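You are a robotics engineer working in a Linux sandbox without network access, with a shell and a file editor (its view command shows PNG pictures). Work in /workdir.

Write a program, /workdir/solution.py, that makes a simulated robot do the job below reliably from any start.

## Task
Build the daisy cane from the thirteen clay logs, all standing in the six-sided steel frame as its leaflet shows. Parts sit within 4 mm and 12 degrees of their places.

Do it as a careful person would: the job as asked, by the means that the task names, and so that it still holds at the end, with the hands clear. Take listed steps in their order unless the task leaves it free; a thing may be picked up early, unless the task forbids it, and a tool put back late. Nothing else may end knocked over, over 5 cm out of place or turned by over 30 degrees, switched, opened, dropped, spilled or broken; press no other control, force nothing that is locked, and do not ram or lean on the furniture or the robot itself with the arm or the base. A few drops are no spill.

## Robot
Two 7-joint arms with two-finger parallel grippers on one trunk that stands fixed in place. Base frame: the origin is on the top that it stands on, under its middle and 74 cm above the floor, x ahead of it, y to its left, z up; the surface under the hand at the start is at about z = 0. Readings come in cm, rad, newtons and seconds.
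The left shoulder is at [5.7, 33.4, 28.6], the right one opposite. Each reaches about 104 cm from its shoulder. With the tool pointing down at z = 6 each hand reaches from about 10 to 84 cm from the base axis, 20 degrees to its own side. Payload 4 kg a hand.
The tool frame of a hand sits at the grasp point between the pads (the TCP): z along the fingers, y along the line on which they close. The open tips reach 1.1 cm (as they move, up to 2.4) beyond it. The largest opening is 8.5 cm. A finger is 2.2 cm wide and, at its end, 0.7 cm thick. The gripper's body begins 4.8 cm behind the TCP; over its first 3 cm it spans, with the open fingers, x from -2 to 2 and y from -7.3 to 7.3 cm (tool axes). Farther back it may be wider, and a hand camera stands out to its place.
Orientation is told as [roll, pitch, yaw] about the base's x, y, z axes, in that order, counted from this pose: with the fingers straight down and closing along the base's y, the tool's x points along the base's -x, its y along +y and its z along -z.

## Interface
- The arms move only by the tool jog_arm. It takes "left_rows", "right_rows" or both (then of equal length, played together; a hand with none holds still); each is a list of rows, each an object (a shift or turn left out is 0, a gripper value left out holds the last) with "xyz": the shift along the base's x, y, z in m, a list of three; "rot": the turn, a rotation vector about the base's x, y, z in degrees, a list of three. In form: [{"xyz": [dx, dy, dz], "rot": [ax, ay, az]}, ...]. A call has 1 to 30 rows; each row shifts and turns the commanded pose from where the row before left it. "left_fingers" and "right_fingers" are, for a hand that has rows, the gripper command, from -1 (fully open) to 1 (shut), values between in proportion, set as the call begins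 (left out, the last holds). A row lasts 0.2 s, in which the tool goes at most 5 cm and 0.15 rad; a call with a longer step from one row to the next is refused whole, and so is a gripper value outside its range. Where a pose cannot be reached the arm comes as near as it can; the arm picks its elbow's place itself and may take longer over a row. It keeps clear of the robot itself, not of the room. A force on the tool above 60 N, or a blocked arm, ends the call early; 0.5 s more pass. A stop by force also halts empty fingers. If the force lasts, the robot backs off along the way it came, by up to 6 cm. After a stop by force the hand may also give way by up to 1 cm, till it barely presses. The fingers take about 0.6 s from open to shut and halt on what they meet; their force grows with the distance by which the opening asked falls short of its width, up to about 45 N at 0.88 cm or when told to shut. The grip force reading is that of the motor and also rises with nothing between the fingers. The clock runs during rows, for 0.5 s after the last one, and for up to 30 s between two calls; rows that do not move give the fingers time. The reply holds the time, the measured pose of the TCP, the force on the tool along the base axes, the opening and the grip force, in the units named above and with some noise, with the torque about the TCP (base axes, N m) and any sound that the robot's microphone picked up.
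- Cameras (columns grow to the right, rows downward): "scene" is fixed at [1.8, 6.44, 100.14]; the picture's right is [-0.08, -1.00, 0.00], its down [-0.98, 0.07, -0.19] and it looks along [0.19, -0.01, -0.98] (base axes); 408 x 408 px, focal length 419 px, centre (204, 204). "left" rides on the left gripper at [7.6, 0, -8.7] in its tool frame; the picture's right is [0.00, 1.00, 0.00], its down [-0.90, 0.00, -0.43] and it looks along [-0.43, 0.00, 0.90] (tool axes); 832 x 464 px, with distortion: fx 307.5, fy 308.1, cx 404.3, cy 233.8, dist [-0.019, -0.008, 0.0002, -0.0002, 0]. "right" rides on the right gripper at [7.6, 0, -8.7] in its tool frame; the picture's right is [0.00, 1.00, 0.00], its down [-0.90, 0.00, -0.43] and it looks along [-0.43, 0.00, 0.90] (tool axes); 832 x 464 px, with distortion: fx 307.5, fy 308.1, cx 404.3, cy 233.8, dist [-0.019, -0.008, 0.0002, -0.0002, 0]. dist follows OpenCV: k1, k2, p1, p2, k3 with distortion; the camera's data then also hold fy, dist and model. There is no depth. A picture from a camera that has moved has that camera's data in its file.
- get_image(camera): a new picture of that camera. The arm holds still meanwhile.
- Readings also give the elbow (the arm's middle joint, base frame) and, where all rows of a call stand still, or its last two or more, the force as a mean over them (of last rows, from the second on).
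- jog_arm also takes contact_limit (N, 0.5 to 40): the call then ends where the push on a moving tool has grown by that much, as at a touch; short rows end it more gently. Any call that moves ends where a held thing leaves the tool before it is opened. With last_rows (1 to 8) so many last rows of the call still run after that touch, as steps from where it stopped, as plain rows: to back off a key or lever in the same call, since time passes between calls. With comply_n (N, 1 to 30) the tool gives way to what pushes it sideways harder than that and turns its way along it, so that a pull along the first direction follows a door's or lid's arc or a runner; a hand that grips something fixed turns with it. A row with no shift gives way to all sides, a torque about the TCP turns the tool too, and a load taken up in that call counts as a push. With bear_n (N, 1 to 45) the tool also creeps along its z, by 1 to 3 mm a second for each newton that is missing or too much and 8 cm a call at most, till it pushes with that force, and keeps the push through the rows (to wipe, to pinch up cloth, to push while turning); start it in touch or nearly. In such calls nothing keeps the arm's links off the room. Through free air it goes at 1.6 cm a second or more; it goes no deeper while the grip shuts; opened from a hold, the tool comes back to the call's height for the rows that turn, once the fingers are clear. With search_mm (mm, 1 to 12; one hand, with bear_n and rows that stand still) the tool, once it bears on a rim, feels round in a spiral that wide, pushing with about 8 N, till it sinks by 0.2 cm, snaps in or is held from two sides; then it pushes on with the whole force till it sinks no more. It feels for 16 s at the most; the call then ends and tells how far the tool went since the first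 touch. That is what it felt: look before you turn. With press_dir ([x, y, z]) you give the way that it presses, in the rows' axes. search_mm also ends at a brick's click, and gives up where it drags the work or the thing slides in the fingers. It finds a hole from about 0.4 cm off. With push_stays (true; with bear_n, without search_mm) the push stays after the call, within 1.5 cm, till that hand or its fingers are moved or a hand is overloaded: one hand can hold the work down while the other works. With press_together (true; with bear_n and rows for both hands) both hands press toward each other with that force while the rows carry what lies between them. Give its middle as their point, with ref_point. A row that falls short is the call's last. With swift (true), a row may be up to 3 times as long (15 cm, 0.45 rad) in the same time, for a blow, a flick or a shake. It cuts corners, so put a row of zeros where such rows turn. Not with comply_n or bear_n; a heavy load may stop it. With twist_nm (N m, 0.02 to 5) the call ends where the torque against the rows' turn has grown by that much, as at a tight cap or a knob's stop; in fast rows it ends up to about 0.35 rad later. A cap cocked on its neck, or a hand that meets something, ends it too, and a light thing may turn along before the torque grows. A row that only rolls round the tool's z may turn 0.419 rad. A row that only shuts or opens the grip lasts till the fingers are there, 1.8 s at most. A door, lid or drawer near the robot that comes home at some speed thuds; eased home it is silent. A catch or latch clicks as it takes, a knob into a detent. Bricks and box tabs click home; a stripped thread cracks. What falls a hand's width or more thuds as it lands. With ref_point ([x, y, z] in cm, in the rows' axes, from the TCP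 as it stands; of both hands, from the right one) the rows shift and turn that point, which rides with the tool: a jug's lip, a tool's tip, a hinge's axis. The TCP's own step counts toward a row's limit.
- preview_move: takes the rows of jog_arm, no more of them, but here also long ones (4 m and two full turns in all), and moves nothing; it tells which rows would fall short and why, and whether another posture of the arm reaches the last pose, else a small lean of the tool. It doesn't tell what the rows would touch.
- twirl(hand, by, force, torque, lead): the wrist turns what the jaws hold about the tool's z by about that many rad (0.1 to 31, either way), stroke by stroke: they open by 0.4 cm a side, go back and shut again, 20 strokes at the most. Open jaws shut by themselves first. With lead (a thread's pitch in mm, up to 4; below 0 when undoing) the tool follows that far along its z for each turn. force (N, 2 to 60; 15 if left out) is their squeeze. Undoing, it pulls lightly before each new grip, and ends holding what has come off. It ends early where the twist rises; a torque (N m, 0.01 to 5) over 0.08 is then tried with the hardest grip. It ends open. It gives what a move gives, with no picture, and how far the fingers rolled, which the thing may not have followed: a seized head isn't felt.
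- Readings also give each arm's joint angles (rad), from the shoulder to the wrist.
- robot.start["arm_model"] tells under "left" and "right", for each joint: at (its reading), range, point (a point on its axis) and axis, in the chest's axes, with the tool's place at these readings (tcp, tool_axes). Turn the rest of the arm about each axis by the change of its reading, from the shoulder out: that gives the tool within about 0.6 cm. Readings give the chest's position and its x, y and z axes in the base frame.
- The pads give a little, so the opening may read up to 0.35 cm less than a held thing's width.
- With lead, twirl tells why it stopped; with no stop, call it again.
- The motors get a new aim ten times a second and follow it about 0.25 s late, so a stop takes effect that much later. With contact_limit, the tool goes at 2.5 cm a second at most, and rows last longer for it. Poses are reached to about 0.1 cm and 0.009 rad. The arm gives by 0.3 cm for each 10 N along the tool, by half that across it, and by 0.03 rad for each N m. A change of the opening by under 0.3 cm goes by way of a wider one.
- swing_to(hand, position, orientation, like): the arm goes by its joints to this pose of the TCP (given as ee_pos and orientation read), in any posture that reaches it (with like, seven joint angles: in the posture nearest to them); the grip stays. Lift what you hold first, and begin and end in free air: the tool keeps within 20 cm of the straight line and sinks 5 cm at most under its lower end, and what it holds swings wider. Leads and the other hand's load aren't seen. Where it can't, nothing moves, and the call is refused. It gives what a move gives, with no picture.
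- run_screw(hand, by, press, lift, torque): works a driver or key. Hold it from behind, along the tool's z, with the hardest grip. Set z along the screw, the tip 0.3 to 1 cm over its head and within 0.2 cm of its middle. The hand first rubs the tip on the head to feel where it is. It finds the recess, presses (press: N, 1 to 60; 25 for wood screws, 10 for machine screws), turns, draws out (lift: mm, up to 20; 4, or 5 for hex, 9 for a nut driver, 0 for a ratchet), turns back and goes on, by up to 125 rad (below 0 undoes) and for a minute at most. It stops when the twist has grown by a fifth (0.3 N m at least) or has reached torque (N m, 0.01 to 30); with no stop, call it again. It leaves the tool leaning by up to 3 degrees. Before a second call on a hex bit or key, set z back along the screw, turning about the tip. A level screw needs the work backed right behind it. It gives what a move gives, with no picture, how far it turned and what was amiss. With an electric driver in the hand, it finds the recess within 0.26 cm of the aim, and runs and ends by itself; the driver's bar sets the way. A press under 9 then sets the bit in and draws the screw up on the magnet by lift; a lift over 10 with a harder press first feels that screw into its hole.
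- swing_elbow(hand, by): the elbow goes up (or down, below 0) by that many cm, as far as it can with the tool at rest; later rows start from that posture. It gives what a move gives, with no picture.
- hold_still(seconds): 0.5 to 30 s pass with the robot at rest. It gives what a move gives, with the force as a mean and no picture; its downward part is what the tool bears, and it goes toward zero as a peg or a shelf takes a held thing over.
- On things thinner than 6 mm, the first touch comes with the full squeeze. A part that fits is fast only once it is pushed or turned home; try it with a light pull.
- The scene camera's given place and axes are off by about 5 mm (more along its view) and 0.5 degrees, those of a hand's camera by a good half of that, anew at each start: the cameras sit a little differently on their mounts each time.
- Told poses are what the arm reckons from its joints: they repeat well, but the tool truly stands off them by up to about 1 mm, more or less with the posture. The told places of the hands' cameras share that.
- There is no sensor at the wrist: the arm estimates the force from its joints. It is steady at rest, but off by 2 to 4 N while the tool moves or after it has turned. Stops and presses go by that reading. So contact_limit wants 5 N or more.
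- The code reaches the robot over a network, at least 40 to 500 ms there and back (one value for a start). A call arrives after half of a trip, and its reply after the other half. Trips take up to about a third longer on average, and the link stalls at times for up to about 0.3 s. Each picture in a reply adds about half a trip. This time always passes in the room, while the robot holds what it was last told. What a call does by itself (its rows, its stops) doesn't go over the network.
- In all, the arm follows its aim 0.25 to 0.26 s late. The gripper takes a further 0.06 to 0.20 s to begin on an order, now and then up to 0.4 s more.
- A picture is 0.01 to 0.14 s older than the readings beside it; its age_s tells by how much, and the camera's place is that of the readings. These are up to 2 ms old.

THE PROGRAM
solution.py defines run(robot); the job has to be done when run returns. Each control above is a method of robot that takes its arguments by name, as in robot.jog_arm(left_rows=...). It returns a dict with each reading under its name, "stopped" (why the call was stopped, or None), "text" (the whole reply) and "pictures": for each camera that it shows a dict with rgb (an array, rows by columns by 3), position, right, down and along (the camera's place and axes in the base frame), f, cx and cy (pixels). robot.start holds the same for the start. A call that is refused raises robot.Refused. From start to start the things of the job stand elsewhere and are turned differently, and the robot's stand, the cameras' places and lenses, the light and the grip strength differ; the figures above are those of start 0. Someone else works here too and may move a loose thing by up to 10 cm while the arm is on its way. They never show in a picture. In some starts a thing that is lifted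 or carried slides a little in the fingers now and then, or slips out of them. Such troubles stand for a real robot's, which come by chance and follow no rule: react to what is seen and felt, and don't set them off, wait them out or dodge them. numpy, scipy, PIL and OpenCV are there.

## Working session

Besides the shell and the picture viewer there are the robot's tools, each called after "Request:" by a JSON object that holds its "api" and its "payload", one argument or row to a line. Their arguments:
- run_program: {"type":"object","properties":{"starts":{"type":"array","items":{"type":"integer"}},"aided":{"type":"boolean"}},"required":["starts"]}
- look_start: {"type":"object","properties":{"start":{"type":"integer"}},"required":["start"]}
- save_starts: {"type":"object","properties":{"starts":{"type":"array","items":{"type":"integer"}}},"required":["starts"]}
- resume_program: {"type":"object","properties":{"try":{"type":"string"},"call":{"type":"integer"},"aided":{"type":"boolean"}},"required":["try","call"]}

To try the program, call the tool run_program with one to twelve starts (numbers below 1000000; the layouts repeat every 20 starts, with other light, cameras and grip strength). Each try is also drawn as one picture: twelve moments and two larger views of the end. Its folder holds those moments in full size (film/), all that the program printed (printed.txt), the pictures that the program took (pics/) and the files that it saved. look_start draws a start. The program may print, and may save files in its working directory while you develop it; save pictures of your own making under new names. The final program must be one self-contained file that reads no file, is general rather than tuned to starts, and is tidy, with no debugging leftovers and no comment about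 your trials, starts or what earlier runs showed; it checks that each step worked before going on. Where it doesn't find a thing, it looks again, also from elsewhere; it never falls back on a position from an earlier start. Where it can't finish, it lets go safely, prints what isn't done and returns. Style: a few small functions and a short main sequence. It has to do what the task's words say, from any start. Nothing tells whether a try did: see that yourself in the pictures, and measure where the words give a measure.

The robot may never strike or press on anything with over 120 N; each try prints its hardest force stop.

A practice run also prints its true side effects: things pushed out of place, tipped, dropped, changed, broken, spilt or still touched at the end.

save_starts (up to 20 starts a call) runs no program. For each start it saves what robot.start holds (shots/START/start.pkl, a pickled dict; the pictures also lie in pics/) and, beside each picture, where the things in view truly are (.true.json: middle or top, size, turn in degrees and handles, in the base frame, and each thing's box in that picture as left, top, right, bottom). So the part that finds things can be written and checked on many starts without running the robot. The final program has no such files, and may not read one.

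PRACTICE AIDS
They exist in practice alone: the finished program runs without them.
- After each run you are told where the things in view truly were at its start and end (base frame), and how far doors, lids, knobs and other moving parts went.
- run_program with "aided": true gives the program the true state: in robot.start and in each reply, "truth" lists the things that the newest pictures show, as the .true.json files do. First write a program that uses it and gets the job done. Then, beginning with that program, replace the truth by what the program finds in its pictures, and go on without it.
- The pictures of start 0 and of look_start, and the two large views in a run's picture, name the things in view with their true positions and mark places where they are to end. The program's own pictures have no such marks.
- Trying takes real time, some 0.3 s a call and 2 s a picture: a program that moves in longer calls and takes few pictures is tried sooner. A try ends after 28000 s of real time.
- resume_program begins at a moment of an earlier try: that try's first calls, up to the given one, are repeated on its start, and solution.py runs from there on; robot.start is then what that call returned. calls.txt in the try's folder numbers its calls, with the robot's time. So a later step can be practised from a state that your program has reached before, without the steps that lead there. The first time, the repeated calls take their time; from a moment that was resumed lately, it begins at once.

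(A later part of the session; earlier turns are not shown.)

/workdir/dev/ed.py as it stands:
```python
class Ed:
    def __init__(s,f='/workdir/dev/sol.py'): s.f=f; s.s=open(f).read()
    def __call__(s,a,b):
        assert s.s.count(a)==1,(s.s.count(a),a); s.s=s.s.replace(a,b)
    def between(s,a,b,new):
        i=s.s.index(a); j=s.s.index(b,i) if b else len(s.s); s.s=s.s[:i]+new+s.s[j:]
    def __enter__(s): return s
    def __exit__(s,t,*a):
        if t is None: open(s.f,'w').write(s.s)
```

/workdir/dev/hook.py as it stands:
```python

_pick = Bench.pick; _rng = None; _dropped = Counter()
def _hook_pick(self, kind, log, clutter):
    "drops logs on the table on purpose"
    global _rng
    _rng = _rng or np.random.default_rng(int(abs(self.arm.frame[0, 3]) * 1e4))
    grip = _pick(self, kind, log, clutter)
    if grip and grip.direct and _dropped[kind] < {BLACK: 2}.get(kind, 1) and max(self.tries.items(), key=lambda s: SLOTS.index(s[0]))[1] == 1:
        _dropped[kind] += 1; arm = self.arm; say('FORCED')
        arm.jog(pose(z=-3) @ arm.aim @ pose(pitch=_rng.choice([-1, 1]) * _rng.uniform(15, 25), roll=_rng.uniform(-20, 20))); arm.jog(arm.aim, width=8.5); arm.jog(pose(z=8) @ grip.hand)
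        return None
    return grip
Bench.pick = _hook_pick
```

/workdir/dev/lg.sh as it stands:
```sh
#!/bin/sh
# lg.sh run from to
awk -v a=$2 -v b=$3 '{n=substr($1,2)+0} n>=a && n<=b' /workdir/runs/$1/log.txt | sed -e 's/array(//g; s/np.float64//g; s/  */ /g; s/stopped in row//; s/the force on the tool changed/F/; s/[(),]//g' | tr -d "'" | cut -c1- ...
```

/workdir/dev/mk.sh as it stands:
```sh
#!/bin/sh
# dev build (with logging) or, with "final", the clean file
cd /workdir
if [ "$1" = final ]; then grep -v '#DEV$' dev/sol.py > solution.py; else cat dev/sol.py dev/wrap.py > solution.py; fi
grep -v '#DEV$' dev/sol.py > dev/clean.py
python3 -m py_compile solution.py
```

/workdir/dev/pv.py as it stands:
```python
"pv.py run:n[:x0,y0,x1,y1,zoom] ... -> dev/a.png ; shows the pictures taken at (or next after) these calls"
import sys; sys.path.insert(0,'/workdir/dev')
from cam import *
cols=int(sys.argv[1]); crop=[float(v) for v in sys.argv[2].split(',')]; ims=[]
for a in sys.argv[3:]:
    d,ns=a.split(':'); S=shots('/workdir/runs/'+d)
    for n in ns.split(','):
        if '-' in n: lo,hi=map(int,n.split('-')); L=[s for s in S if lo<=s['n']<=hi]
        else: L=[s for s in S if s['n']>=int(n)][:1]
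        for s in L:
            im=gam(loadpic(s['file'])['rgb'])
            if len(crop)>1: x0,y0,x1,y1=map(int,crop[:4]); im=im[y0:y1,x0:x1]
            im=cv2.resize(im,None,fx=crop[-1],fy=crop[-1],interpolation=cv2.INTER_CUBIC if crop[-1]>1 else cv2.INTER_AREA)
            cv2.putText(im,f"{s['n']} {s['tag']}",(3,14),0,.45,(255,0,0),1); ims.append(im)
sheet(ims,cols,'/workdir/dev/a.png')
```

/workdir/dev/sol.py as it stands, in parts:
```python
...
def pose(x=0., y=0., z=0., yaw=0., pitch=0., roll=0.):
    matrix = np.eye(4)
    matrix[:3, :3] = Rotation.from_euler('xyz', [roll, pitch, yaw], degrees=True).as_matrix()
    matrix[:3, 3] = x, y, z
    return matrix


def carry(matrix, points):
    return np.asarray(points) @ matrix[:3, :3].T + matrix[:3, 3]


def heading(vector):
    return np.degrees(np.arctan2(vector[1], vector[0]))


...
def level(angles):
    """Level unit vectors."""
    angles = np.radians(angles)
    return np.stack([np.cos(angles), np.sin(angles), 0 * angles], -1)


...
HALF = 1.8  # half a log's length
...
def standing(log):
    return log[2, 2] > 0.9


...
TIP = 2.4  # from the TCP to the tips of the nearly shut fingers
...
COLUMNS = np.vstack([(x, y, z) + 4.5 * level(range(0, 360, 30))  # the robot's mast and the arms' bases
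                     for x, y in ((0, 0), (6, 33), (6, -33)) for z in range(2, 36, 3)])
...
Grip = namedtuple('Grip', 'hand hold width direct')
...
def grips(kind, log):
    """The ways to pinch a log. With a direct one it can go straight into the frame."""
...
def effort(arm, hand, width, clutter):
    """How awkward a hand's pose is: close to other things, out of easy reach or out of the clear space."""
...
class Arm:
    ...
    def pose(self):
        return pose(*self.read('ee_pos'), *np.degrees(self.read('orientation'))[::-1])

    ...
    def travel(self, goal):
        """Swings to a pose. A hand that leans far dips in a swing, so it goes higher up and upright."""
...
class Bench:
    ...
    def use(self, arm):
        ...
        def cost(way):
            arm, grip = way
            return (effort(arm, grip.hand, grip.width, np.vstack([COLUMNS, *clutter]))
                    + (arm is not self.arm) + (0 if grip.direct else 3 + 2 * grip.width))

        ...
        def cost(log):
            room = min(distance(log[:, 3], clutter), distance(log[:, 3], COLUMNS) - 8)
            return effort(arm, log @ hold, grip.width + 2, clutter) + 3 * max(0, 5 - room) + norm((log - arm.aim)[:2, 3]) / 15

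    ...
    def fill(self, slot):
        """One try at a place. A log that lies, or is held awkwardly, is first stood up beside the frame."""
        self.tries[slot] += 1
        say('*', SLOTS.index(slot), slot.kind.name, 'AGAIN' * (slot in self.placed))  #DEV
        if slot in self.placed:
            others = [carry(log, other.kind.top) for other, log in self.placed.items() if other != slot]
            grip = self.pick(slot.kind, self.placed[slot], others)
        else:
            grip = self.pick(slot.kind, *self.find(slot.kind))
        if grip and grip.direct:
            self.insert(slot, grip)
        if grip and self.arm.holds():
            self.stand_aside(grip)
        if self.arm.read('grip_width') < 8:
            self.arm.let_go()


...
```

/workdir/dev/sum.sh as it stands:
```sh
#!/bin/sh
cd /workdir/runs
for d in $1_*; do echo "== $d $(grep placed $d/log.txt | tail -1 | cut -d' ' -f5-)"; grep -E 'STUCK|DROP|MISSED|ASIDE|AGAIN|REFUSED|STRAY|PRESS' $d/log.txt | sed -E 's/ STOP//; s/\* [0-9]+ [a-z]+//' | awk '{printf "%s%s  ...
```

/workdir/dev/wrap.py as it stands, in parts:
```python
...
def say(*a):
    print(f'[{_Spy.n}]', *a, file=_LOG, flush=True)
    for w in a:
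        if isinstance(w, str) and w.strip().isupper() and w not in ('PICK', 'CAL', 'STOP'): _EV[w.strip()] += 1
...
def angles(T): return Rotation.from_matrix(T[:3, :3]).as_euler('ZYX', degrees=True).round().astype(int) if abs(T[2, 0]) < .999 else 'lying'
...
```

Request:
{"api": "run_program", "payload": {
  "starts": [5,10,14,1],
  "aided": true
}}

```text
start 5: the program ran to its end; ended at 2000 s after 891 calls; force stops 0; side effects: none; picture: runs/016_start5/film.png
truly, at the start (base frame, cm): black filler log middle [4.2, 24.3, 1.8], turned 113.0 degrees; black filler log middle [15.7, 15.7, 1.8], turned 34.0 degrees; black filler log middle [38.2, 30.0, 1.8], turned -156.0 degrees; black filler log middle [12.9, -6.7, 1.8], turned -60.0 degrees; black filler log middle [39.0, 20.9, 1.8], turned -27.0 degrees; black filler log middle [41.0, 41.1, 1.8], turned 54.0 degrees; white petal log middle [33.9, 29.6, 1.8], turned -174.0 degrees; pink petal log middle [27.3, -15.4, 1.8], turned -41.0 degrees; white petal log middle [29.8, -8.7, 1.8], turned -99.0 degrees; pink petal log middle [10.7, 19.9, 1.8], turned -70.0 degrees; white petal log middle [10.8, 14.0, 1.8], turned -91.0 degrees; pink petal log middle [33.7, -1.7, 1.8], turned 13.0 degrees; round yellow log middle [39.8, -0.3, 1.8], turned 77.0 degrees; sign post middle [37.0, 61.3, 11.2], turned -90.0 degrees; sign post middle [37.0, 65.7, 11.2], turned -90.0 degrees; cane leaflet middle [55.8, 13.9, 13.3], turned -88.0 degrees
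truly, at the end (base frame, cm): black filler log middle [25.0, 13.3, 2.7], turned 31.0 degrees; black filler log middle [27.9, 11.5, 2.7], turned -91.0 degrees; black filler log middle [31.0, 13.2, 2.7], turned -31.0 degrees; black filler log middle [24.9, 16.8, 2.7], turned 150.0 degrees; black filler log middle [31.0, 16.7, 2.7], turned -147.0 degrees; black filler log middle [27.9, 18.5, 2.7], turned -91.0 degrees; white petal log middle [29.3, 12.9, 2.7], turned -61.0 degrees; pink petal log middle [26.9, 17.1, 2.7], turned 121.0 degrees; white petal log middle [25.6, 15.0, 2.7], turned -178.0 degrees; pink petal log middle [30.4, 15.0, 2.7], turned 4.0 degrees; white petal log middle [29.2, 17.1, 2.7], turned 61.0 degrees; pink petal log middle [27.0, 13.0, 2.7], turned -120.0 degrees; round yellow log middle [28.0, 15.1, 2.7], turned -169.0 degrees
The cane is built.
{'FORCED': 5, 'MISSED': 3, 'ASIDE': 7, 'REFUSED': 4}

start 10: the program ran to its end; ended at 1858 s after 740 calls; force stops 0; side effects: none; picture: runs/016_start10/film.png
truly, at the start (base frame, cm): black filler log middle [43.0, 15.5, 1.8], turned -61.0 degrees; black filler log middle [32.1, 7.7, 1.8], turned -12.0 degrees; black filler log middle [37.2, 7.8, 1.8], turned 106.0 degrees; black filler log middle [20.8, -21.4, 1.8], turned -178.0 degrees; black filler log middle [48.6, 16.9, 1.8], turned 19.0 degrees; black filler log middle [21.3, -7.6, 1.8], turned 129.0 degrees; white petal log middle [16.3, -3.0, 1.8], turned 90.0 degrees; pink petal log middle [32.4, -36.8, 1.8], turned 115.0 degrees; white petal log middle [48.2, -12.5, 1.8], turned -120.0 degrees; pink petal log middle [45.6, -2.4, 1.8], turned -138.0 degrees; white petal log middle [25.0, -14.3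, 1.8], turned 18.0 degrees; pink petal log middle [33.7, -15.5, 1.8], turned 166.0 degrees; round yellow log middle [11.9, -24.3, 1.8], turned 119.0 degrees; cane leaflet middle [62.4, -5.0, 13.3], turned -90.0 degrees; slotted rail middle [35.5, 25.5, 1.0], turned 0.0 degrees; sign post middle [42.0, 41.3, 11.2], turned -90.0 degrees
truly, at the end (base frame, cm): black filler log middle [30.1, -3.1, 2.7], turned 151.0 degrees; black filler log middle [36.0, -3.2, 2.7], turned -151.0 degrees; black filler log middle [36.0, -6.6, 2.7], turned 149.0 degrees; black filler log middle [30.0, -6.8, 2.7], turned 29.0 degrees; black filler log middle [33.0, -1.5, 2.7], turned -91.0 degrees; black filler log middle [33.0, -8.4, 2.7], turned 91.0 degrees; white petal log middle [34.2, -2.9, 2.7], turned 60.0 degrees; pink petal log middle [31.9, -2.9, 2.7], turned 120.0 degrees; white petal log middle [30.6, -5.0, 2.7], turned -179.0 degrees; pink petal log middle [35.4, -5.0, 2.7], turned -1.0 degrees; white petal log middle [34.2, -7.1, 2.7], turned -62.0 degrees; pink petal log middle [31.9, -7.0, 2.7], turned -120.0 degrees; round yellow log middle [33.1, -4.9, 2.7], turned -148.0 degrees
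The cane is built.
{'FORCED': 4, 'ASIDE': 5, 'REFUSED': 6, 'STUCK': 1}

start 14: the program ran to its end; ended at 729 s after 315 calls; force stops 0; side effects: none; picture: runs/016_start14/film.png
truly, at the start (base frame, cm): black filler log middle [44.3, 3.7, 1.8], turned 162.0 degrees; black filler log middle [35.3, -33.6, 1.8], turned -119.0 degrees; black filler log middle [43.3, -37.1, 1.8], turned -54.0 degrees; black filler log middle [46.0, -18.9, 1.8], turned -73.0 degrees; black filler log middle [43.4, -49.4, 1.8], turned 17.0 degrees; black filler log middle [24.2, -21.9, 1.8], turned -152.0 degrees; white petal log middle [30.2, 10.3, 1.8], turned 139.0 degrees; pink petal log middle [27.0, -37.4, 1.8], turned -152.0 degrees; white petal log middle [41.7, -2.2, 1.8], turned -44.0 degrees; pink petal log middle [44.0, -9.8, 1.8], turned 139.0 degrees; white petal log middle [28.6, -27.0, 1.8], turned 126.0 degrees; pink petal log middle [40.5, -26.2, 1.8], turned 131.0 degrees; round yellow log middle [24.4, -11.4, 1.8], turned 18.0 degrees; cane leaflet middle [62.5, -13.3, 13.3], turned -90.0 degrees; sign post middle [42.0, 31.3, 11.2], turned -90.0 degrees; slotted rail middle [35.5, 15.5, 1.0], turned 0.0 degrees
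truly, at the end (base frame, cm): black filler log middle [36.0, -13.2, 2.7], turned -151.0 degrees; black filler log middle [33.0, -18.5, 2.7], turned 89.0 degrees; black filler log middle [51.3, -19.7, 1.6], turned 179.0 degrees; black filler log middle [29.9, -16.7, 2.7], turned 31.0 degrees; black filler log middle [49.7, -19.5, 0.7], turned -165.0 degrees; white petal log middle [30.2, 10.3, 1.8], turned 139.0 degrees; pink petal log middle [27.0, -37.4, 1.8], turned -152.0 degrees; white petal log middle [28.6, -27.0, 1.8], turned 126.0 degrees; pink petal log middle [40.5, -26.2, 1.8], turned 131.0 degrees
Stopped: no black log was found.
Not in place: black log at 150 degrees, black log at 90 degrees, white log at 60 degrees, white log at -60 degrees, white log at 180 degrees, pink log at 0 degrees, pink log at 120 degrees, pink log at -120 degrees, yellow log at 0 degrees
{'FORCED': 2, 'ASIDE': 1, 'DROP': 1}

start 1: the program ran to its end; ended at 543 s after 264 calls; force stops 0; side effects: none; picture: runs/016_start1/film.png
truly, at the start (base frame, cm): black filler log middle [24.1, 18.4, 1.8], turned 76.0 degrees; black filler log middle [23.8, 22.7, 1.8], turned -121.0 degrees; black filler log middle [41.8, 3.4, 1.8], turned -22.0 degrees; black filler log middle [26.2, -14.6, 1.8], turned 89.0 degrees; black filler log middle [25.3, -11.0, 1.8], turned 70.0 degrees; black filler log middle [14.2, 7.6, 1.8], turned -143.0 degrees; white petal log middle [19.5, 6.4, 1.8], turned -13.0 degrees; pink petal log middle [25.5, -26.5, 1.8], turned 67.0 degrees; white petal log middle [37.5, 19.2, 1.8], turned -32.0 degrees; pink petal log middle [11.2, -3.0, 1.8], turned -113.0 degrees; white petal log middle [29.8, -5.1, 1.8], turned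 174.0 degrees; pink petal log middle [37.5, 9.0, 1.8], turned 14.0 degrees; round yellow log middle [42.7, -3.3, 1.8], turned 7.0 degrees; cane leaflet middle [56.8, 8.6, 13.3], turned -90.0 degrees; slotted rail middle [30.5, 35.5, 1.0], turned 0.0 degrees; sign post middle [37.0, 51.3, 11.2], turned -90.0 degrees
truly, at the end (base frame, cm): black filler log middle [26.2, 12.5, 0.7], turned -50.0 degrees; black filler log middle [23.8, 22.7, 1.8], turned -121.0 degrees; black filler log middle [41.8, 3.4, 1.8], turned -22.0 degrees; black filler log middle [26.2, -14.6, 1.8], turned 89.0 degrees; black filler log middle [25.3, -11.0, 1.8], turned 70.0 degrees; black filler log middle [14.2, 7.6, 1.8], turned -143.0 degrees; white petal log middle [19.5, 6.4, 1.8], turned -13.0 degrees; pink petal log middle [25.5, -26.5, 1.8], turned 67.0 degrees; white petal log middle [37.5, 19.2, 1.8], turned -32.0 degrees; pink petal log middle [11.2, -3.0, 1.8], turned -113.0 degrees; white petal log middle [29.8, -5.1, 1.8], turned 174.0 degrees; pink petal log middle [37.5, 9.0, 1.8], turned 14.0 degrees; round yellow log middle [42.7, -3.3, 1.8], turned 7.0 degrees
Stopped: a black log does not go into its place.
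Not in place: black log at 30 degrees, black log at -30 degrees, black log at -90 degrees, black log at -150 degrees, black log at 150 degrees, black log at 90 degrees, white log at 60 degrees, white log at -60 degrees, white log at 180 degrees, pink log at 0 degrees, pink log at 120 degrees, pink log at -120 degrees, yellow log at 0 degrees
{'FORCED': 1, 'MISSED': 7}
```

```bash
cd /workdir && dev/sum.sh 016; dev/lg.sh 016_start1 30 130; echo; dev/lg.sh 016_start14 30 320
```

```text
== 016_start1 
MISSED[83] MISSED[109] MISSED[138] MISSED[167] MISSED[193] MISSED[222] MISSED[248] 
== 016_start10 0.3/0.2 0.5/0.5 0.6/0.4 0.1/0.2 0.6/0.5 0.5/0.1 0.1/0.0 0.1/0.2 0.1/0.1 0.1/0.1 0.2/0.3 0.2/0.3 0.2/0.4
ASIDE[132] ASIDE[198] ASIDE[387] ASIDE[541] REFUSED[659] REFUSED[659] REFUSED[659] REFUSED[659] REFUSED[659] REFUSED[659] ASIDE[669] STUCK[710] 
== 016_start14 0.2/0.2 0.1/0.1 0.1/0.1 0.3/0.2
ASIDE[82] DROP[85] 
== 016_start5 0.3/0.3 0.4/0.2 0.2/0.3 0.1/0.3 0.4/0.1 0.5/0.3 0.1/0.1 0.1/0.2 0.1/0.2 0.3/0.3 0.2/0.3 0.4/0.6 0.2/0.2
MISSED[82] MISSED[108] ASIDE[137] ASIDE[264] REFUSED[322] REFUSED[327] MISSED[333] REFUSED[345] ASIDE[358] REFUSED[358] ASIDE[358] ASIDE[547] ASIDE[672] ASIDE[830] 
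[44] CAL left [28.07 5.1 ] 0.2 [-0.21 0.31 -0.37] 0.84
[44] * 0 black 
[50] fit recognise 0.93 0.91 [0.01 0.03 0. ] -1 0
[50] PICK black [24.1 18.4 1.8] [75 0 0]
[50] way right True 0.4 [135 0 0] 1.45
[57] fit pick 0.85 0.94 [ 0.06 -0.08 0. ] 0 0
[59] grip 197.1 [ 0.14 0.  -2.73] tilt 0 w 1.44 9.2
[60] lift 198.7 [ 0.17 0.  -2.71] tilt 0 w 1.44 9.3
[60] FORCED
[69] placed 
[69] * 0 black 
[75] fit recognise 0.71 0.84 [ 0.18 -0.16 0.11] -74 90
[75] PICK black [26.4 12.3 0.8] lying
[75] way right False 17.5 [ 40 -30 0] 2.52
[82] fit pick 0.33 0.91 [ 0.16 -0.21 0.11] -75 90
[83] STOP jog_arm [lower pick _hook_pick fill]  5 right hand: F None [25.65 11.82 4.02]
[83] short [0.01 0.12 1.26]
[83] MISSED True
[95] placed 
[95] * 0 black 
[101] fit recognise 0.74 0.82 [ 0.17 -0.14 0.11] -74 90
[101] PICK black [26.4 12.4 0.8] lying
[101] way right False 17.5 [ 40 -30 0] 2.52
[108] fit pick 0.41 0.95 [-0.06 -0.37 0.11] -74 90
[109] STOP jog_arm [lower pick _hook_pick fill]  5 right hand: F None [25.54 11.66 4.01]
[109] short [0.07 0.11 1.27]
[109] MISSED True
[121] placed 
[121] * 0 black 
[127] fit recognise 0.73 0.8 [ 0.17 -0.16 0.11] -74 90
[127] PICK black [26.4 12.3 0.8] lying
[127] way right False 17.7 [ 40 -30 0] 2.52

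[44] CAL left [ 33.01 -14.98] 0.2 [0.18 0.1 0.32] 0.79
[44] * 0 black 
[50] fit recognise 0.99 0.96 [ 0.03 -0.04 0. ] 0 0
[50] PICK black [ 24.2 -21.9 1.8] [28 0 0]
[50] way left True -0.8 [-92 0 0] 1.45
[54] fit pick 0.97 0.69 [0.05 0.  0. ] 1 0
[56] grip 176.9 [-0.01 -0.02 -2.72] tilt 0 w 1.48 11.7
[57] lift 178.5 [ 0.01 -0.09 -2.75] tilt 0 w 1.48 12.2
[57] FORCED
[66] placed 
[66] * 0 black 
[72] fit recognise 0.93 0.84 [0.01 0.03 0.01] 58 90
[72] PICK black [ 17.3 -26.2 0.8] lying
[72] way left False 11.0 [167 -30 0] 2.52
[79] fit pick 0.86 0.87 [0.03 0.03 0.01] 58 90
[81] grip 228.3 [-0.1  -0.02 -2.22] tilt 90 w 2.55 22.6
[82] lift 229.9 [-0.09 0.03 -2.11] tilt 90 w 2.55 22.6
[82] ASIDE [20. -4.1 1.8] 1.8 [20 60 0]
[85] STOP DROP swing_to [travel stand_aside fill] stopped left hand: the held thing left the tool; the comma thud [43.11 -18.27 18.64]
[85] short [ -3.85 -24.1 0.64]
[89] aside 251.0 [ 0.67 -8.36 -0.71] tilt 0 w 0.92 0.0
[101] placed 
[101] * 0 black 
[107] fit recognise 0.98 0.9 [ 0.06 -0.01 0. ] -1 0
[107] PICK black [ 35.4 -33.6 1.8] [60 0 0]
[107] way right True 2.1 [-60 0 0] 1.45
[114] fit pick 0.98 0.65 [-0.05 -0.12 0. ] 0 0
[116] grip 305.8 [-0.13 -0.01 -2.63] tilt 0 w 1.43 11.3
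[117] lift 307.4 [-0.13 0.03 -2.59] tilt 0 w 1.43 11.9
[121] fit insert 0.6 0.79 [-0.09 -0.21 -0.05] 0 0
[121] over 313.3 [-0.13 0.03 -2.6 ] tilt 0 w 1.43 11.9 est [ 0.08 -0.07 -2.65] [0.3 0.1]
[123] down 318.4 [-0.06 -0.03 -2.67] tilt 0 w 1.43 11.7
[132] placed 0.2/0.2
[132] * 1 black 
[138] fit recognise 0.96 0.83 [-0.04 -0.08 0. ] -1 0
[138] PICK black [ 46. -19. 1.8] [106 0 0]
[138] way right True -0.3 [-14 0 0] 1.45
[142] fit pick 0.89 0.57 [-0.08 -0.1  0. ] -1 0
[144] grip 369.6 [ 0.09 -0.05 -2.72] tilt 0 w 1.43 9.4
[145] lift 371.2 [ 0.01 -0.07 -2.74] tilt 0 w 1.43 9.3
[145] FORCED
[154] placed 0.2/0.2
[154] * 1 black 
[160] fit recognise 0.96 0.8 [-0.1  -0.14 0. ] 1 0
[160] PICK black [44.2 3.6 1.8] [163 0 0]
[160] way right True -0.4 [43 0 0] 1.45
[167] fit pick 0.95 0.73 [-0.07 -0.15 0. ] 0 0
[169] grip 410.2 [ 0.14 -0.04 -2.63] tilt 0 w 1.43 10.7
[170] lift 411.7 [ 0.17 -0.01 -2.62] tilt 0 w 1.43 11.1
[174] fit insert 0.61 0.82 [-0.13 -0.1  -0. ] 0 0
[174] over 422.6 [ 0.08 0.03 -2.59] tilt 0 w 1.43 11.0 est [ 0.24 0.06 -2.59] [-0.6 -0.1]
[176] down 427.8 [ 0.04 0.01 -2.62] tilt 1 w 1.43 11.4
[185] placed 0.2/0.2 0.1/0.1
[185] * 2 black 
[191] fit recognise 0.97 0.8 [-0.06 -0.14 0. ] 1 0
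[191] PICK black [ 43.2 -37.2 1.8] [127 0 0]
[191] way right True -0.4 [7 0 0] 1.45
[198] fit pick 0.96 0.63 [-0.04 -0.09 0. ] 0 0
[200] grip 475.0 [ 0.08 -0.07 -2.69] tilt 0 w 1.48 10.2
[201] lift 476.6 [ 0.09 -0.03 -2.73] tilt 0 w 1.48 10.0
[205] fit insert 0.61 0.95 [-0.09 -0.14 0.07] 1 1
[205] over 484.2 [ 0.06 -0.05 -2.7 ] tilt 1 w 1.48 10.7 est [ 0.07 0.11 -2.63] [-0.6 0. ]
[207] down 489.4 [ 0.07 -0.06 -2.69] tilt 1 w 1.43 10.2
[216] placed 0.2/0.2 0.2/0.1 0.1/0.1
[216] * 3 black 
[228] fit recognise 0.54 -0.14 [-1.85 32.2  -0.9 ] 59 0
[231] fit recognise 0.96 0.93 [-0.06 -0.08 0. ] 0 0
[231] PICK black [ 43.3 -49.5 1.8] [17 0 0]
[231] way right True -0.3 [-43 0 0] 1.45
[235] fit pick 0.97 0.65 [-0.02 -0.09 0. ] 0 0
[237] grip 555.7 [ 0.03 -0.04 -2.7 ] tilt 1 w 1.48 11.4
[238] lift 557.3 [ 0.02 0.01 -2.74] tilt 1 w 1.48 10.8
[242] fit insert 0.58 0.79 [-0.08 -0.17 -0.07] -2 0
[242] over 562.7 [ 0.  0.05 -2.69] tilt 0 w 1.48 10.6 est [ 0.02 -0.14 -2.76] [ 0.3 -0. ]
[245] down 568.8 [-0.08 0.07 -2.72] tilt 0 w 1.48 10.9
[254] placed 0.2/0.2 0.1/0.1 0.1/0.1 0.3/0.2
[254] * 4 black 
[260] fit recognise 0.58 -0.16 [-1.66 27.39 -0.9 ] 61 0
[263] fit recognise 0.58 0.03 [-1.91 32.34 -0.9 ] 60 0
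[266] fit recognise 0.51 -0.08 [-1.95 37.18 -0.9 ] 62 0
[269] fit recognise 0.41 0.99 [ 0.73 -0.48 0.11] -2 90
[275] fit recognise 0.48 0.02 [ 0.27 37.32 -0.9 ] 61 0
[278] fit recognise 0.36 0.99 [ 0.8  -0.6  0.11] -7 90
[281] fit recognise 0.54 -0.06 [ 1.44 27.5  -0.9 ] 58 0
[284] fit recognise 0.51 -0.0 [ 0.79 32.32 -0.9 ] 59 0
[290] fit recognise 0.39 0.97 [ 0.73 -0.45 0.11] -1 90
[299] fit recognise 0.55 -0.11 [-0.58 27.54 -0.9 ] 65 0
[302] fit recognise 0.49 -0.03 [ 0.65 37.2  -0.9 ] 62 0
[302] fit recognise 0.44 -0.58 [ 1.9  32.78 -0.9 ] 62 0
[305] fit recognise 0.41 0.99 [ 0.71 -0.45 0.11] 0 90
[315] cpu 20
```

```bash
cd /workdir && python3 dev/pv.py 2 200,60,620,400,1.6 016_start1:75,82 016_start14:269,79 && cat dev/cam.py && python3 - <<'E'
import json
for l in open('/workdir/runs/016_start1/fits.jsonl'):
    r=json.loads(l)
    if r['n'] in (75,82): print(r)
E
```

```text
import pickle,cv2,numpy as np
def project(p,X):
    d=np.asarray(X,float)-p['position']
    z=d@p['along']; x=d@p['right']/z; y=d@p['down']/z
    if 'dist' in p:
        k1,k2,p1,p2,k3=p['dist']; r=x*x+y*y; g=1+k1*r+k2*r*r+k3*r**3
        x,y=x*g+2*p1*x*y+p2*(r+2*x*x), y*g+p1*(r+2*y*y)+2*p2*x*y
    return np.stack([p['cx']+p['f']*x,p['cy']+p.get('fy',p['f'])*y],-1)
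def ortho(p,c,ex,ey,half,res,off=0.5):
    t=(np.arange(int(2*half*res))+.5)/res-half
    X=np.asarray(c)+t[None,:,None]*np.asarray(ex)+t[:,None,None]*np.asarray(ey)
    uv=project(p,X).astype(np.float32)-off
    return cv2.remap(p['rgb'],uv[...,0],uv[...,1],cv2.INTER_CUBIC)
def grid(im,half,res,step=0.5):
    im=im.copy()
    for a in np.arange(-int(half/step),int(half/step)+1)*step:
        for b in np.arange(-int(half/step),int(half/step)+1)*step:
            cv2.circle(im,(int((a+half)*res),int((b+half)*res)),2 if a==0 or b==0 else 1,(0,255,0),-1)
    return im
import json,glob,os
def loadpic(f):
    p={k:(np.array(v) if isinstance(v,list) else v) for k,v in json.load(open(f)).items()}
    p['rgb']=cv2.imread(f[:-5]+'.png')[...,::-1].copy(); return p
def runpics(d):
    TR=json.load(open(d+'/truth.json'))
    fs=sorted([f for f in glob.glob(d+'/pics/*.json') if 'true' not in f and '/000_' not in f],key=lambda f:int(os.path.basename(f).split('_')[0]))
    assert len(fs)==len(TR),(len(fs),len(TR))
    return {n:dict(t,file=f) for (n,t),f in zip(TR.items(),fs)}
def gam(o,g=0.65): return (255*(o/255)**g).astype(np.uint8)
def sheet(ims,n,name='dev/a.png'):
    ims=list(ims)
    while len(ims)%n: ims.append(ims[0]*0)
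    cv2.imwrite(name,np.vstack([np.hstack(ims[i:i+n]) for i in range(0,len(ims),n)])[...,::-1])
def calls(d): return [json.loads(l) for l in open(d+'/calls.jsonl')]
def shots(d):
    C=calls(d); st={}; out=[]
    fs=sorted([f for f in glob.glob(d+'/pics/*.json') if 'true' not in f and '/000_' not in f],key=lambda f:int(os.path.basename(f).split('_')[0]))
    for c in C:
        if c['state']: st[c['side']]=c['state']
        if c['call']=='get_image': out.append(dict(c,state=st.get(c['side']),run=d))
    if len(fs)!=len(out): print('count differs',d,len(fs),len(out))
    return [dict(c,file=f) for c,f in zip(out,fs)]
{'n': 75, 'who': 'recognise', 'kind': 'black', 'log': [[1.1134040500454244e-16, -0.6413222490213001, 0.7672716421908615, 26.38466452444766], [1.663209459348971e-16, 0.7672716421908615, 0.6413222490213001, 12.344527256273803], [-0.9999999999999999, 5.551115123125782e-17, 1.1102230246251564e-16, 0.8077647880328982], [0.0, 0.0, 0.0, 1.0]], 'seen': 0.7098614573478699, 'cover': 0.840310275554657, 'true': {'name': 'black filler log', 'centre': [26.2, 12.5, 0.7], 'size': [1.6, 2.6, 3.6], 'yaw': -50.0, 'tilt': 90, 'foot_top_z': [-0.6, 2.1]}}
{'n': 82, 'who': 'pick', 'kind': 'black', 'log': [[1.134736229179682e-16, -0.6313854638836108, 0.7754691457411297, 26.360120846314103], [1.6487291998725945e-16, 0.7754691457411297, 0.6313854638836108, 12.292415196123212], [-0.9999999999999999, 5.551115123125782e-17, 1.1102230246251564e-16, 0.8077647880328982], [0.0, 0.0, 0.0, 1.0]], 'seen': 0.3308273255825043, 'cover': 0.9116727113723755, 'true': {'name': 'black filler log', 'centre': [26.2, 12.5, 0.7], 'size': [1.6, 2.6, 3.6], 'yaw': -50.0, 'tilt': 90, 'foot_top_z': [-0.6, 2.1]}}
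```

View /workdir/dev/a.png

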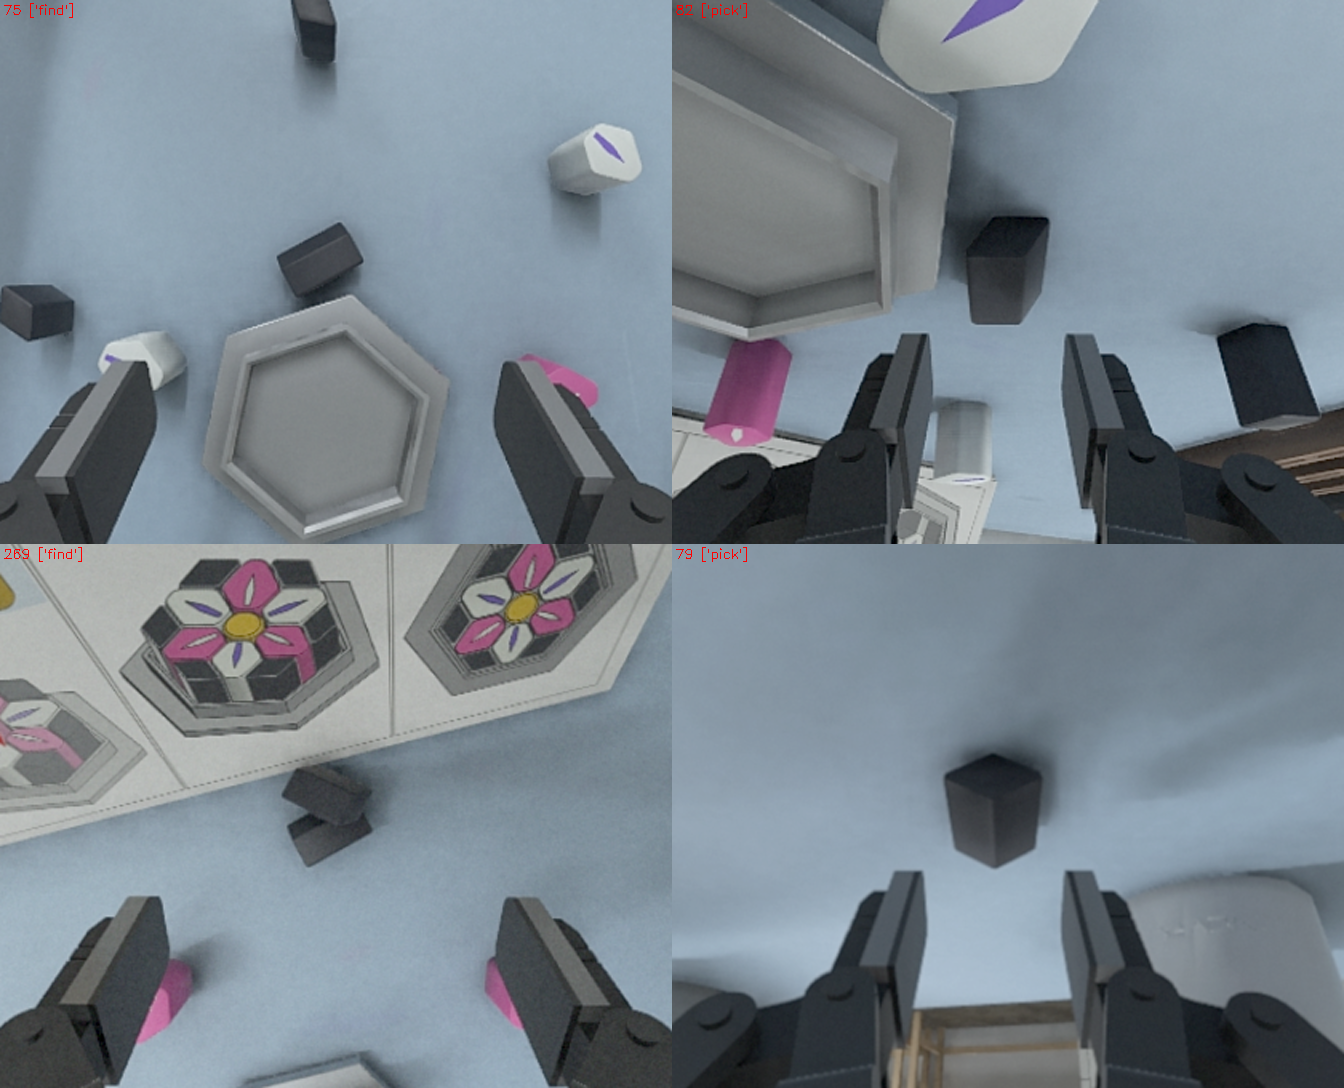

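```bash
cd /workdir && export PYTHONPATH=dev:$PYTHONPATH OMP_NUM_THREADS=1 && cp dev/sol.py dev/sol_016.py && python3 - <<'E'
from ed import Ed
with Ed() as e:
    e("Grip = namedtuple('Grip', 'hand hold width direct')","Grip = namedtuple('Grip', 'hand hold width regrips')")
    e.between("def grips(kind, log):","def effort(",'''def grips(kind, log):
    """The ways to pinch a log, and how often it must then be set down before it can go into the frame."""
    depth, lowest = kind.depth if standing(log) else 2.1, carry(log, kind.body)[:, 2].min()
    for flip, turn, lean in product((0, 180), range(0, 360, 30), (0, 15, -15, 30, -30, 60)):
        across, turned = kind.body @ level(turn + 90), log @ pose(roll=flip)
        tips = turned @ pose(yaw=turn) @ pose(0, (across.max() + across.min()) / 2, HALF - depth, 0, lean)
        if not standing(log):
            tips[2, 3] = log[2, 3] - kind.thickness / 2 + 0.1 + 1.1 * abs(tips[2, 0])
        if abs(tips[2, 1]) < 0.26 and -35 < heading((tips[2, 2], -tips[2, 0])) < 65:
            hand = tips @ pose(z=TIP)
            yield Grip(hand, inv(turned) @ hand, np.ptp(across), int(lean != 0 or turn not in kind.turns))
    for yaw in heading(log[:, 2]) + np.arange(0, 0 if standing(log) else 360, 90):
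        hand = pose(*log[:3, 3], yaw) @ pose(z=TIP - 0.5)
        yield Grip(hand, pose(z=hand[2, 3] - lowest - HALF), np.ptp(carry(inv(hand) @ log, kind.body)[:, 1]), 2)


''')
    e("self.placed, self.around, self.tries = {}, [], Counter()","self.placed, self.around, self.misses, self.tries = {}, [], [], Counter()")
    e.between("        def cost(way):","            if self.use(arm).travel(pose(z=8) @ grip.hand):",'''        def cost(way):
            arm, grip = way
            detour = (0, 3 + 2 * grip.width, 13)[grip.regrips] + (arm is not self.arm)
            missed = sum(norm(grip.hand - hand) < 1 for hand in self.misses)
            return effort(arm, grip.hand, grip.width, np.vstack([COLUMNS, *clutter])) + detour + 8 * missed

        for arm, grip in sorted(product(self.arms, grips(kind, log)), key=cost)[:20]:
            say('  way', arm.side, grip.regrips, round(cost((arm, grip)), 1), angles(grip.hand), round(grip.width, 2))  #DEV
''')
    e("""        say('MISSED', now is not None)  #DEV
""","""        say('MISSED', now is not None)  #DEV
        self.misses.append(grip.hand)
""")
    e("if grip and grip.direct:","if grip and not grip.regrips:")
E
sed -i 's/grip and grip.direct/grip and not grip.regrips/' dev/hook.py
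dev/lg.sh 016_start5 66 140; dev/lg.sh 016_start5 305 365; dev/lg.sh 016_start10 650 715
```

```text
[69] placed 
[69] * 0 black 
[75] fit recognise 0.95 0.7 [-0.01 0.04 0.03] 1 90
[75] PICK black [16.7 19.1 0.7] [ -4 60 -90]
[75] way right False 11.1 [ 86 -30 0] 2.23
[82] fit pick 0.82 0.27 [0.  0.08 0.03] 0 90
[82] MISSED False
[94] placed 
[94] * 0 black 
[100] fit recognise 0.92 0.73 [0.  0.06 0.03] 1 90
[100] PICK black [16.7 19.2 0.7] [ -4 60 -90]
[100] way right False 10.9 [ 86 -30 0] 2.23
[108] fit pick 0.81 0.25 [-0.03 0.09 0.03] 0 90
[108] MISSED False
[120] placed 
[120] * 0 black 
[126] fit recognise 0.89 0.75 [-0.02 0.04 0.03] 0 90
[126] PICK black [16.7 19.1 0.7] [ -5 60 -90]
[126] way right False 10.9 [ 85 -30 0] 2.23
[134] fit pick 0.81 0.31 [-0.03 0.12 0.03] 0 90
[136] grip 374.5 [-0.19 0.07 -1.86] tilt 90 w 1.48 16.2
[137] lift 376.1 [-0.14 0.07 -1.78] tilt 90 w 1.48 15.4
[137] ASIDE [17.2 6.1 1.8] 1.0 [-50 60 0]
[305] fit insert 0.57 0.92 [-0.08 0.17 -0.06] 1 1
[305] over 752.6 [ 0.1  0.13 -2.68] tilt 1 w 1.44 15.8 est [ 0.26 0.02 -2.74] [-0.6 -0.2]
[310] down 760.9 [ 0.1  0.15 -2.68] tilt 0 w 1.44 15.3
[319] placed 0.1/0.2 0.1/0.5 0.2/0.3
[319] * 3 black 
[322] REFUSED swing_to [travel look_from find fill] {position: [7.47 23.24 12.9] orientation: [0.0 0.44 -0.38]} it found no way there; nothing moved
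[325] fit recognise 0.77 1.0 [0.06 0.14 0. ] -1 0
[325] PICK black [ 4.3 24.4 1.8] [112 0 0]
[325] way right False 6.8 [142 -30 0] 2.23
[327] REFUSED swing_to [travel reach_over pick _hook_pick fill] {position: [5.2 23.7 15.0] orientation: [0.0 -0.52 2.47]} it found no way there; nothing moved
[327] way right False 7.2 [ 82 -15 0] 2.23
[331] fit pick 0.74 0.98 [-0.05 0.15 0. ] 0 0
[333] MISSED True
[342] placed 0.1/0.2 0.6/0.5 0.1/0.3
[342] * 3 black 
[345] REFUSED swing_to [travel look_from find fill] {position: [7.45 23.17 12.9] orientation: [0.0 0.44 -0.38]} it found no way there; nothing moved
[348] fit recognise 0.68 0.99 [0.01 0.1  0. ] 0 0
[348] PICK black [ 4.2 24.4 1.8] [140 0 0]
[348] way right False 5.7 [ 80 -15 0] 1.45
[355] fit pick 0.83 1.0 [-0.04 0.12 0. ] 1 0
[357] grip 884.9 [-0.23 0.01 -2.65] tilt 1 w 1.48 19.0
[358] lift 886.5 [-0.17 0.02 -2.61] tilt 1 w 1.48 18.4
[358] ASIDE [25.5 28.9 1.8] 0.7 [100 -15 0]
[358] REFUSED swing_to [travel stand_aside fill] {position: [25.64 28.26 12.42] orientation: [0.0 -0.26 1.74]} it found no way there; nothing moved
[358] ASIDE [25.5 28.9 1.8] 0.7 [ 70 -15 0]
[361] aside 892.9 [-0.25 0.  -2.68] tilt 1 w 1.48 18.2
[653] placed 0.0/0.2 0.4/0.5 0.2/0.4 0.2/0.2 0.6/0.7 0.4/0.4 0.1/0.0 0.1/0.2 0.0/0.1 0.3/0.4 0.7/0.7 0.3/0.3
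[653] * 12 yellow 
[659] fit recognise 0.96 0.79 [-0.03 0.11 0. ] 1 0
[659] PICK yellow [ 11.9 -24.2 1.8] [0 0 0]
[659] way left True -0.5 [-120 0 0] 1.79
[659] REFUSED swing_to [travel reach_over pick _hook_pick fill] {position: [11.87 -24.19 13.05] orientation: [0.0 0.0 -2.1]} it found no way there; nothing moved
[659] way left True 1.2 [-150 0 0] 1.79
[659] REFUSED swing_to [travel reach_over pick _hook_pick fill] {position: [11.87 -24.19 13.05] orientation: [0.0 0.0 -2.62]} it found no way there; nothing moved
[659] way left True 1.2 [120 0 0] 1.79
[659] REFUSED swing_to [travel reach_over pick _hook_pick fill] {position: [11.87 -24.19 13.05] orientation: [0.0 0.0 2.09]} it found no way there; nothing moved
[659] way left True 1.5 [-60 0 0] 1.79
[659] REFUSED swing_to [travel reach_over pick _hook_pick fill] {position: [11.87 -24.19 13.05] orientation: [0.0 0.0 -1.05]} it found no way there; nothing moved
[659] way left True 2.3 [-90 0 0] 1.79
[659] REFUSED swing_to [travel reach_over pick _hook_pick fill] {position: [11.87 -24.19 13.05] orientation: [0.0 0.0 -1.57]} it found no way there; nothing moved
[659] way left True 4.6 [180 0 0] 1.79
[659] REFUSED swing_to [travel reach_over pick _hook_pick fill] {position: [11.87 -24.19 13.05] orientation: [0.0 0.0 3.14]} it found no way there; nothing moved
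[659] way left False 5.9 [-150 -30 0] 1.79
[666] fit pick 0.86 0.77 [0.05 0.07 0. ] 1 0
[668] grip 1729.6 [-0.36 0.01 -3.17] tilt 0 w 1.8 12.0
[669] lift 1731.4 [-0.37 0.05 -3.19] tilt 0 w 1.8 12.5
[669] ASIDE [ 36. -21.7 1.8] 0.7 [-50 -30 0]
[676] aside 1758.5 [-0.43 -0.04 -3.18] tilt 1 w 1.8 12.8
[688] placed 0.4/0.2 0.4/0.5 0.5/0.4 0.2/0.2 0.6/0.7 0.3/0.4 0.2/0.0 0.1/0.2 0.2/0.1 0.4/0.4 0.5/0.7 0.4/0.3
[688] * 12 yellow 
[694] fit recognise 0.96 0.76 [-0.1  0.09 0. ] 1 0
[694] PICK yellow [ 35.9 -21.7 1.8] [1 0 0]
[694] way left True -0.5 [1 0 0] 1.79
[701] fit pick 0.92 0.68 [-0.1  0.04 0. ] 1 0
[703] grip 1806.1 [ 0.08 -0.05 -3.35] tilt 0 w 1.8 12.1
[704] lift 1807.9 [ 0.02 -0.08 -3.37] tilt 0 w 1.8 11.9
[708] fit insert 0.87 0.69 [-0.05 0.01 -0.03] 0 0
[708] over 1813.2 [ 0.04 -0.01 -3.33] tilt 0 w 1.8 11.7 est [-0.02 0.01 -3.36] [-0.3 0. ]
[710] STOP jog_arm [lower insert fill]  7 left hand: F None [32.99 -5.02 9.35]
[710] short [-0.02 -0.06 2.2 ]
[710] STUCK
```

```bash
cd /workdir && export PYTHONPATH=dev:$PYTHONPATH OMP_NUM_THREADS=1 && python3 - <<'E'
from ed import Ed
with Ed() as e:
    e('''reaches, least=0.3):
    """Refines a log's pose, with slack along and about these axes. None if the log isn't there."""''','''reaches, least=(0.3, 0)):
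    """Refines a log's pose, with slack along and about these axes.

    None if less of its outline or of its colour is seen than least asks for.
    """''')
    e("if seen > least and cover > 0.3 else None","if seen > least[0] and cover > least[1] else None")
    e("[.2, .2, 0, 6], (6, 3), 0.6)","[.2, .2, 0, 6], (6, 3), (.6, .3))")
    e("[.3, .3, .1, 10], (20, 5, 3))","[.3, .3, .1, 10], (20, 5, 3), (.3, .35))")
E
dev/mk.sh
```

```text
(no output)
```

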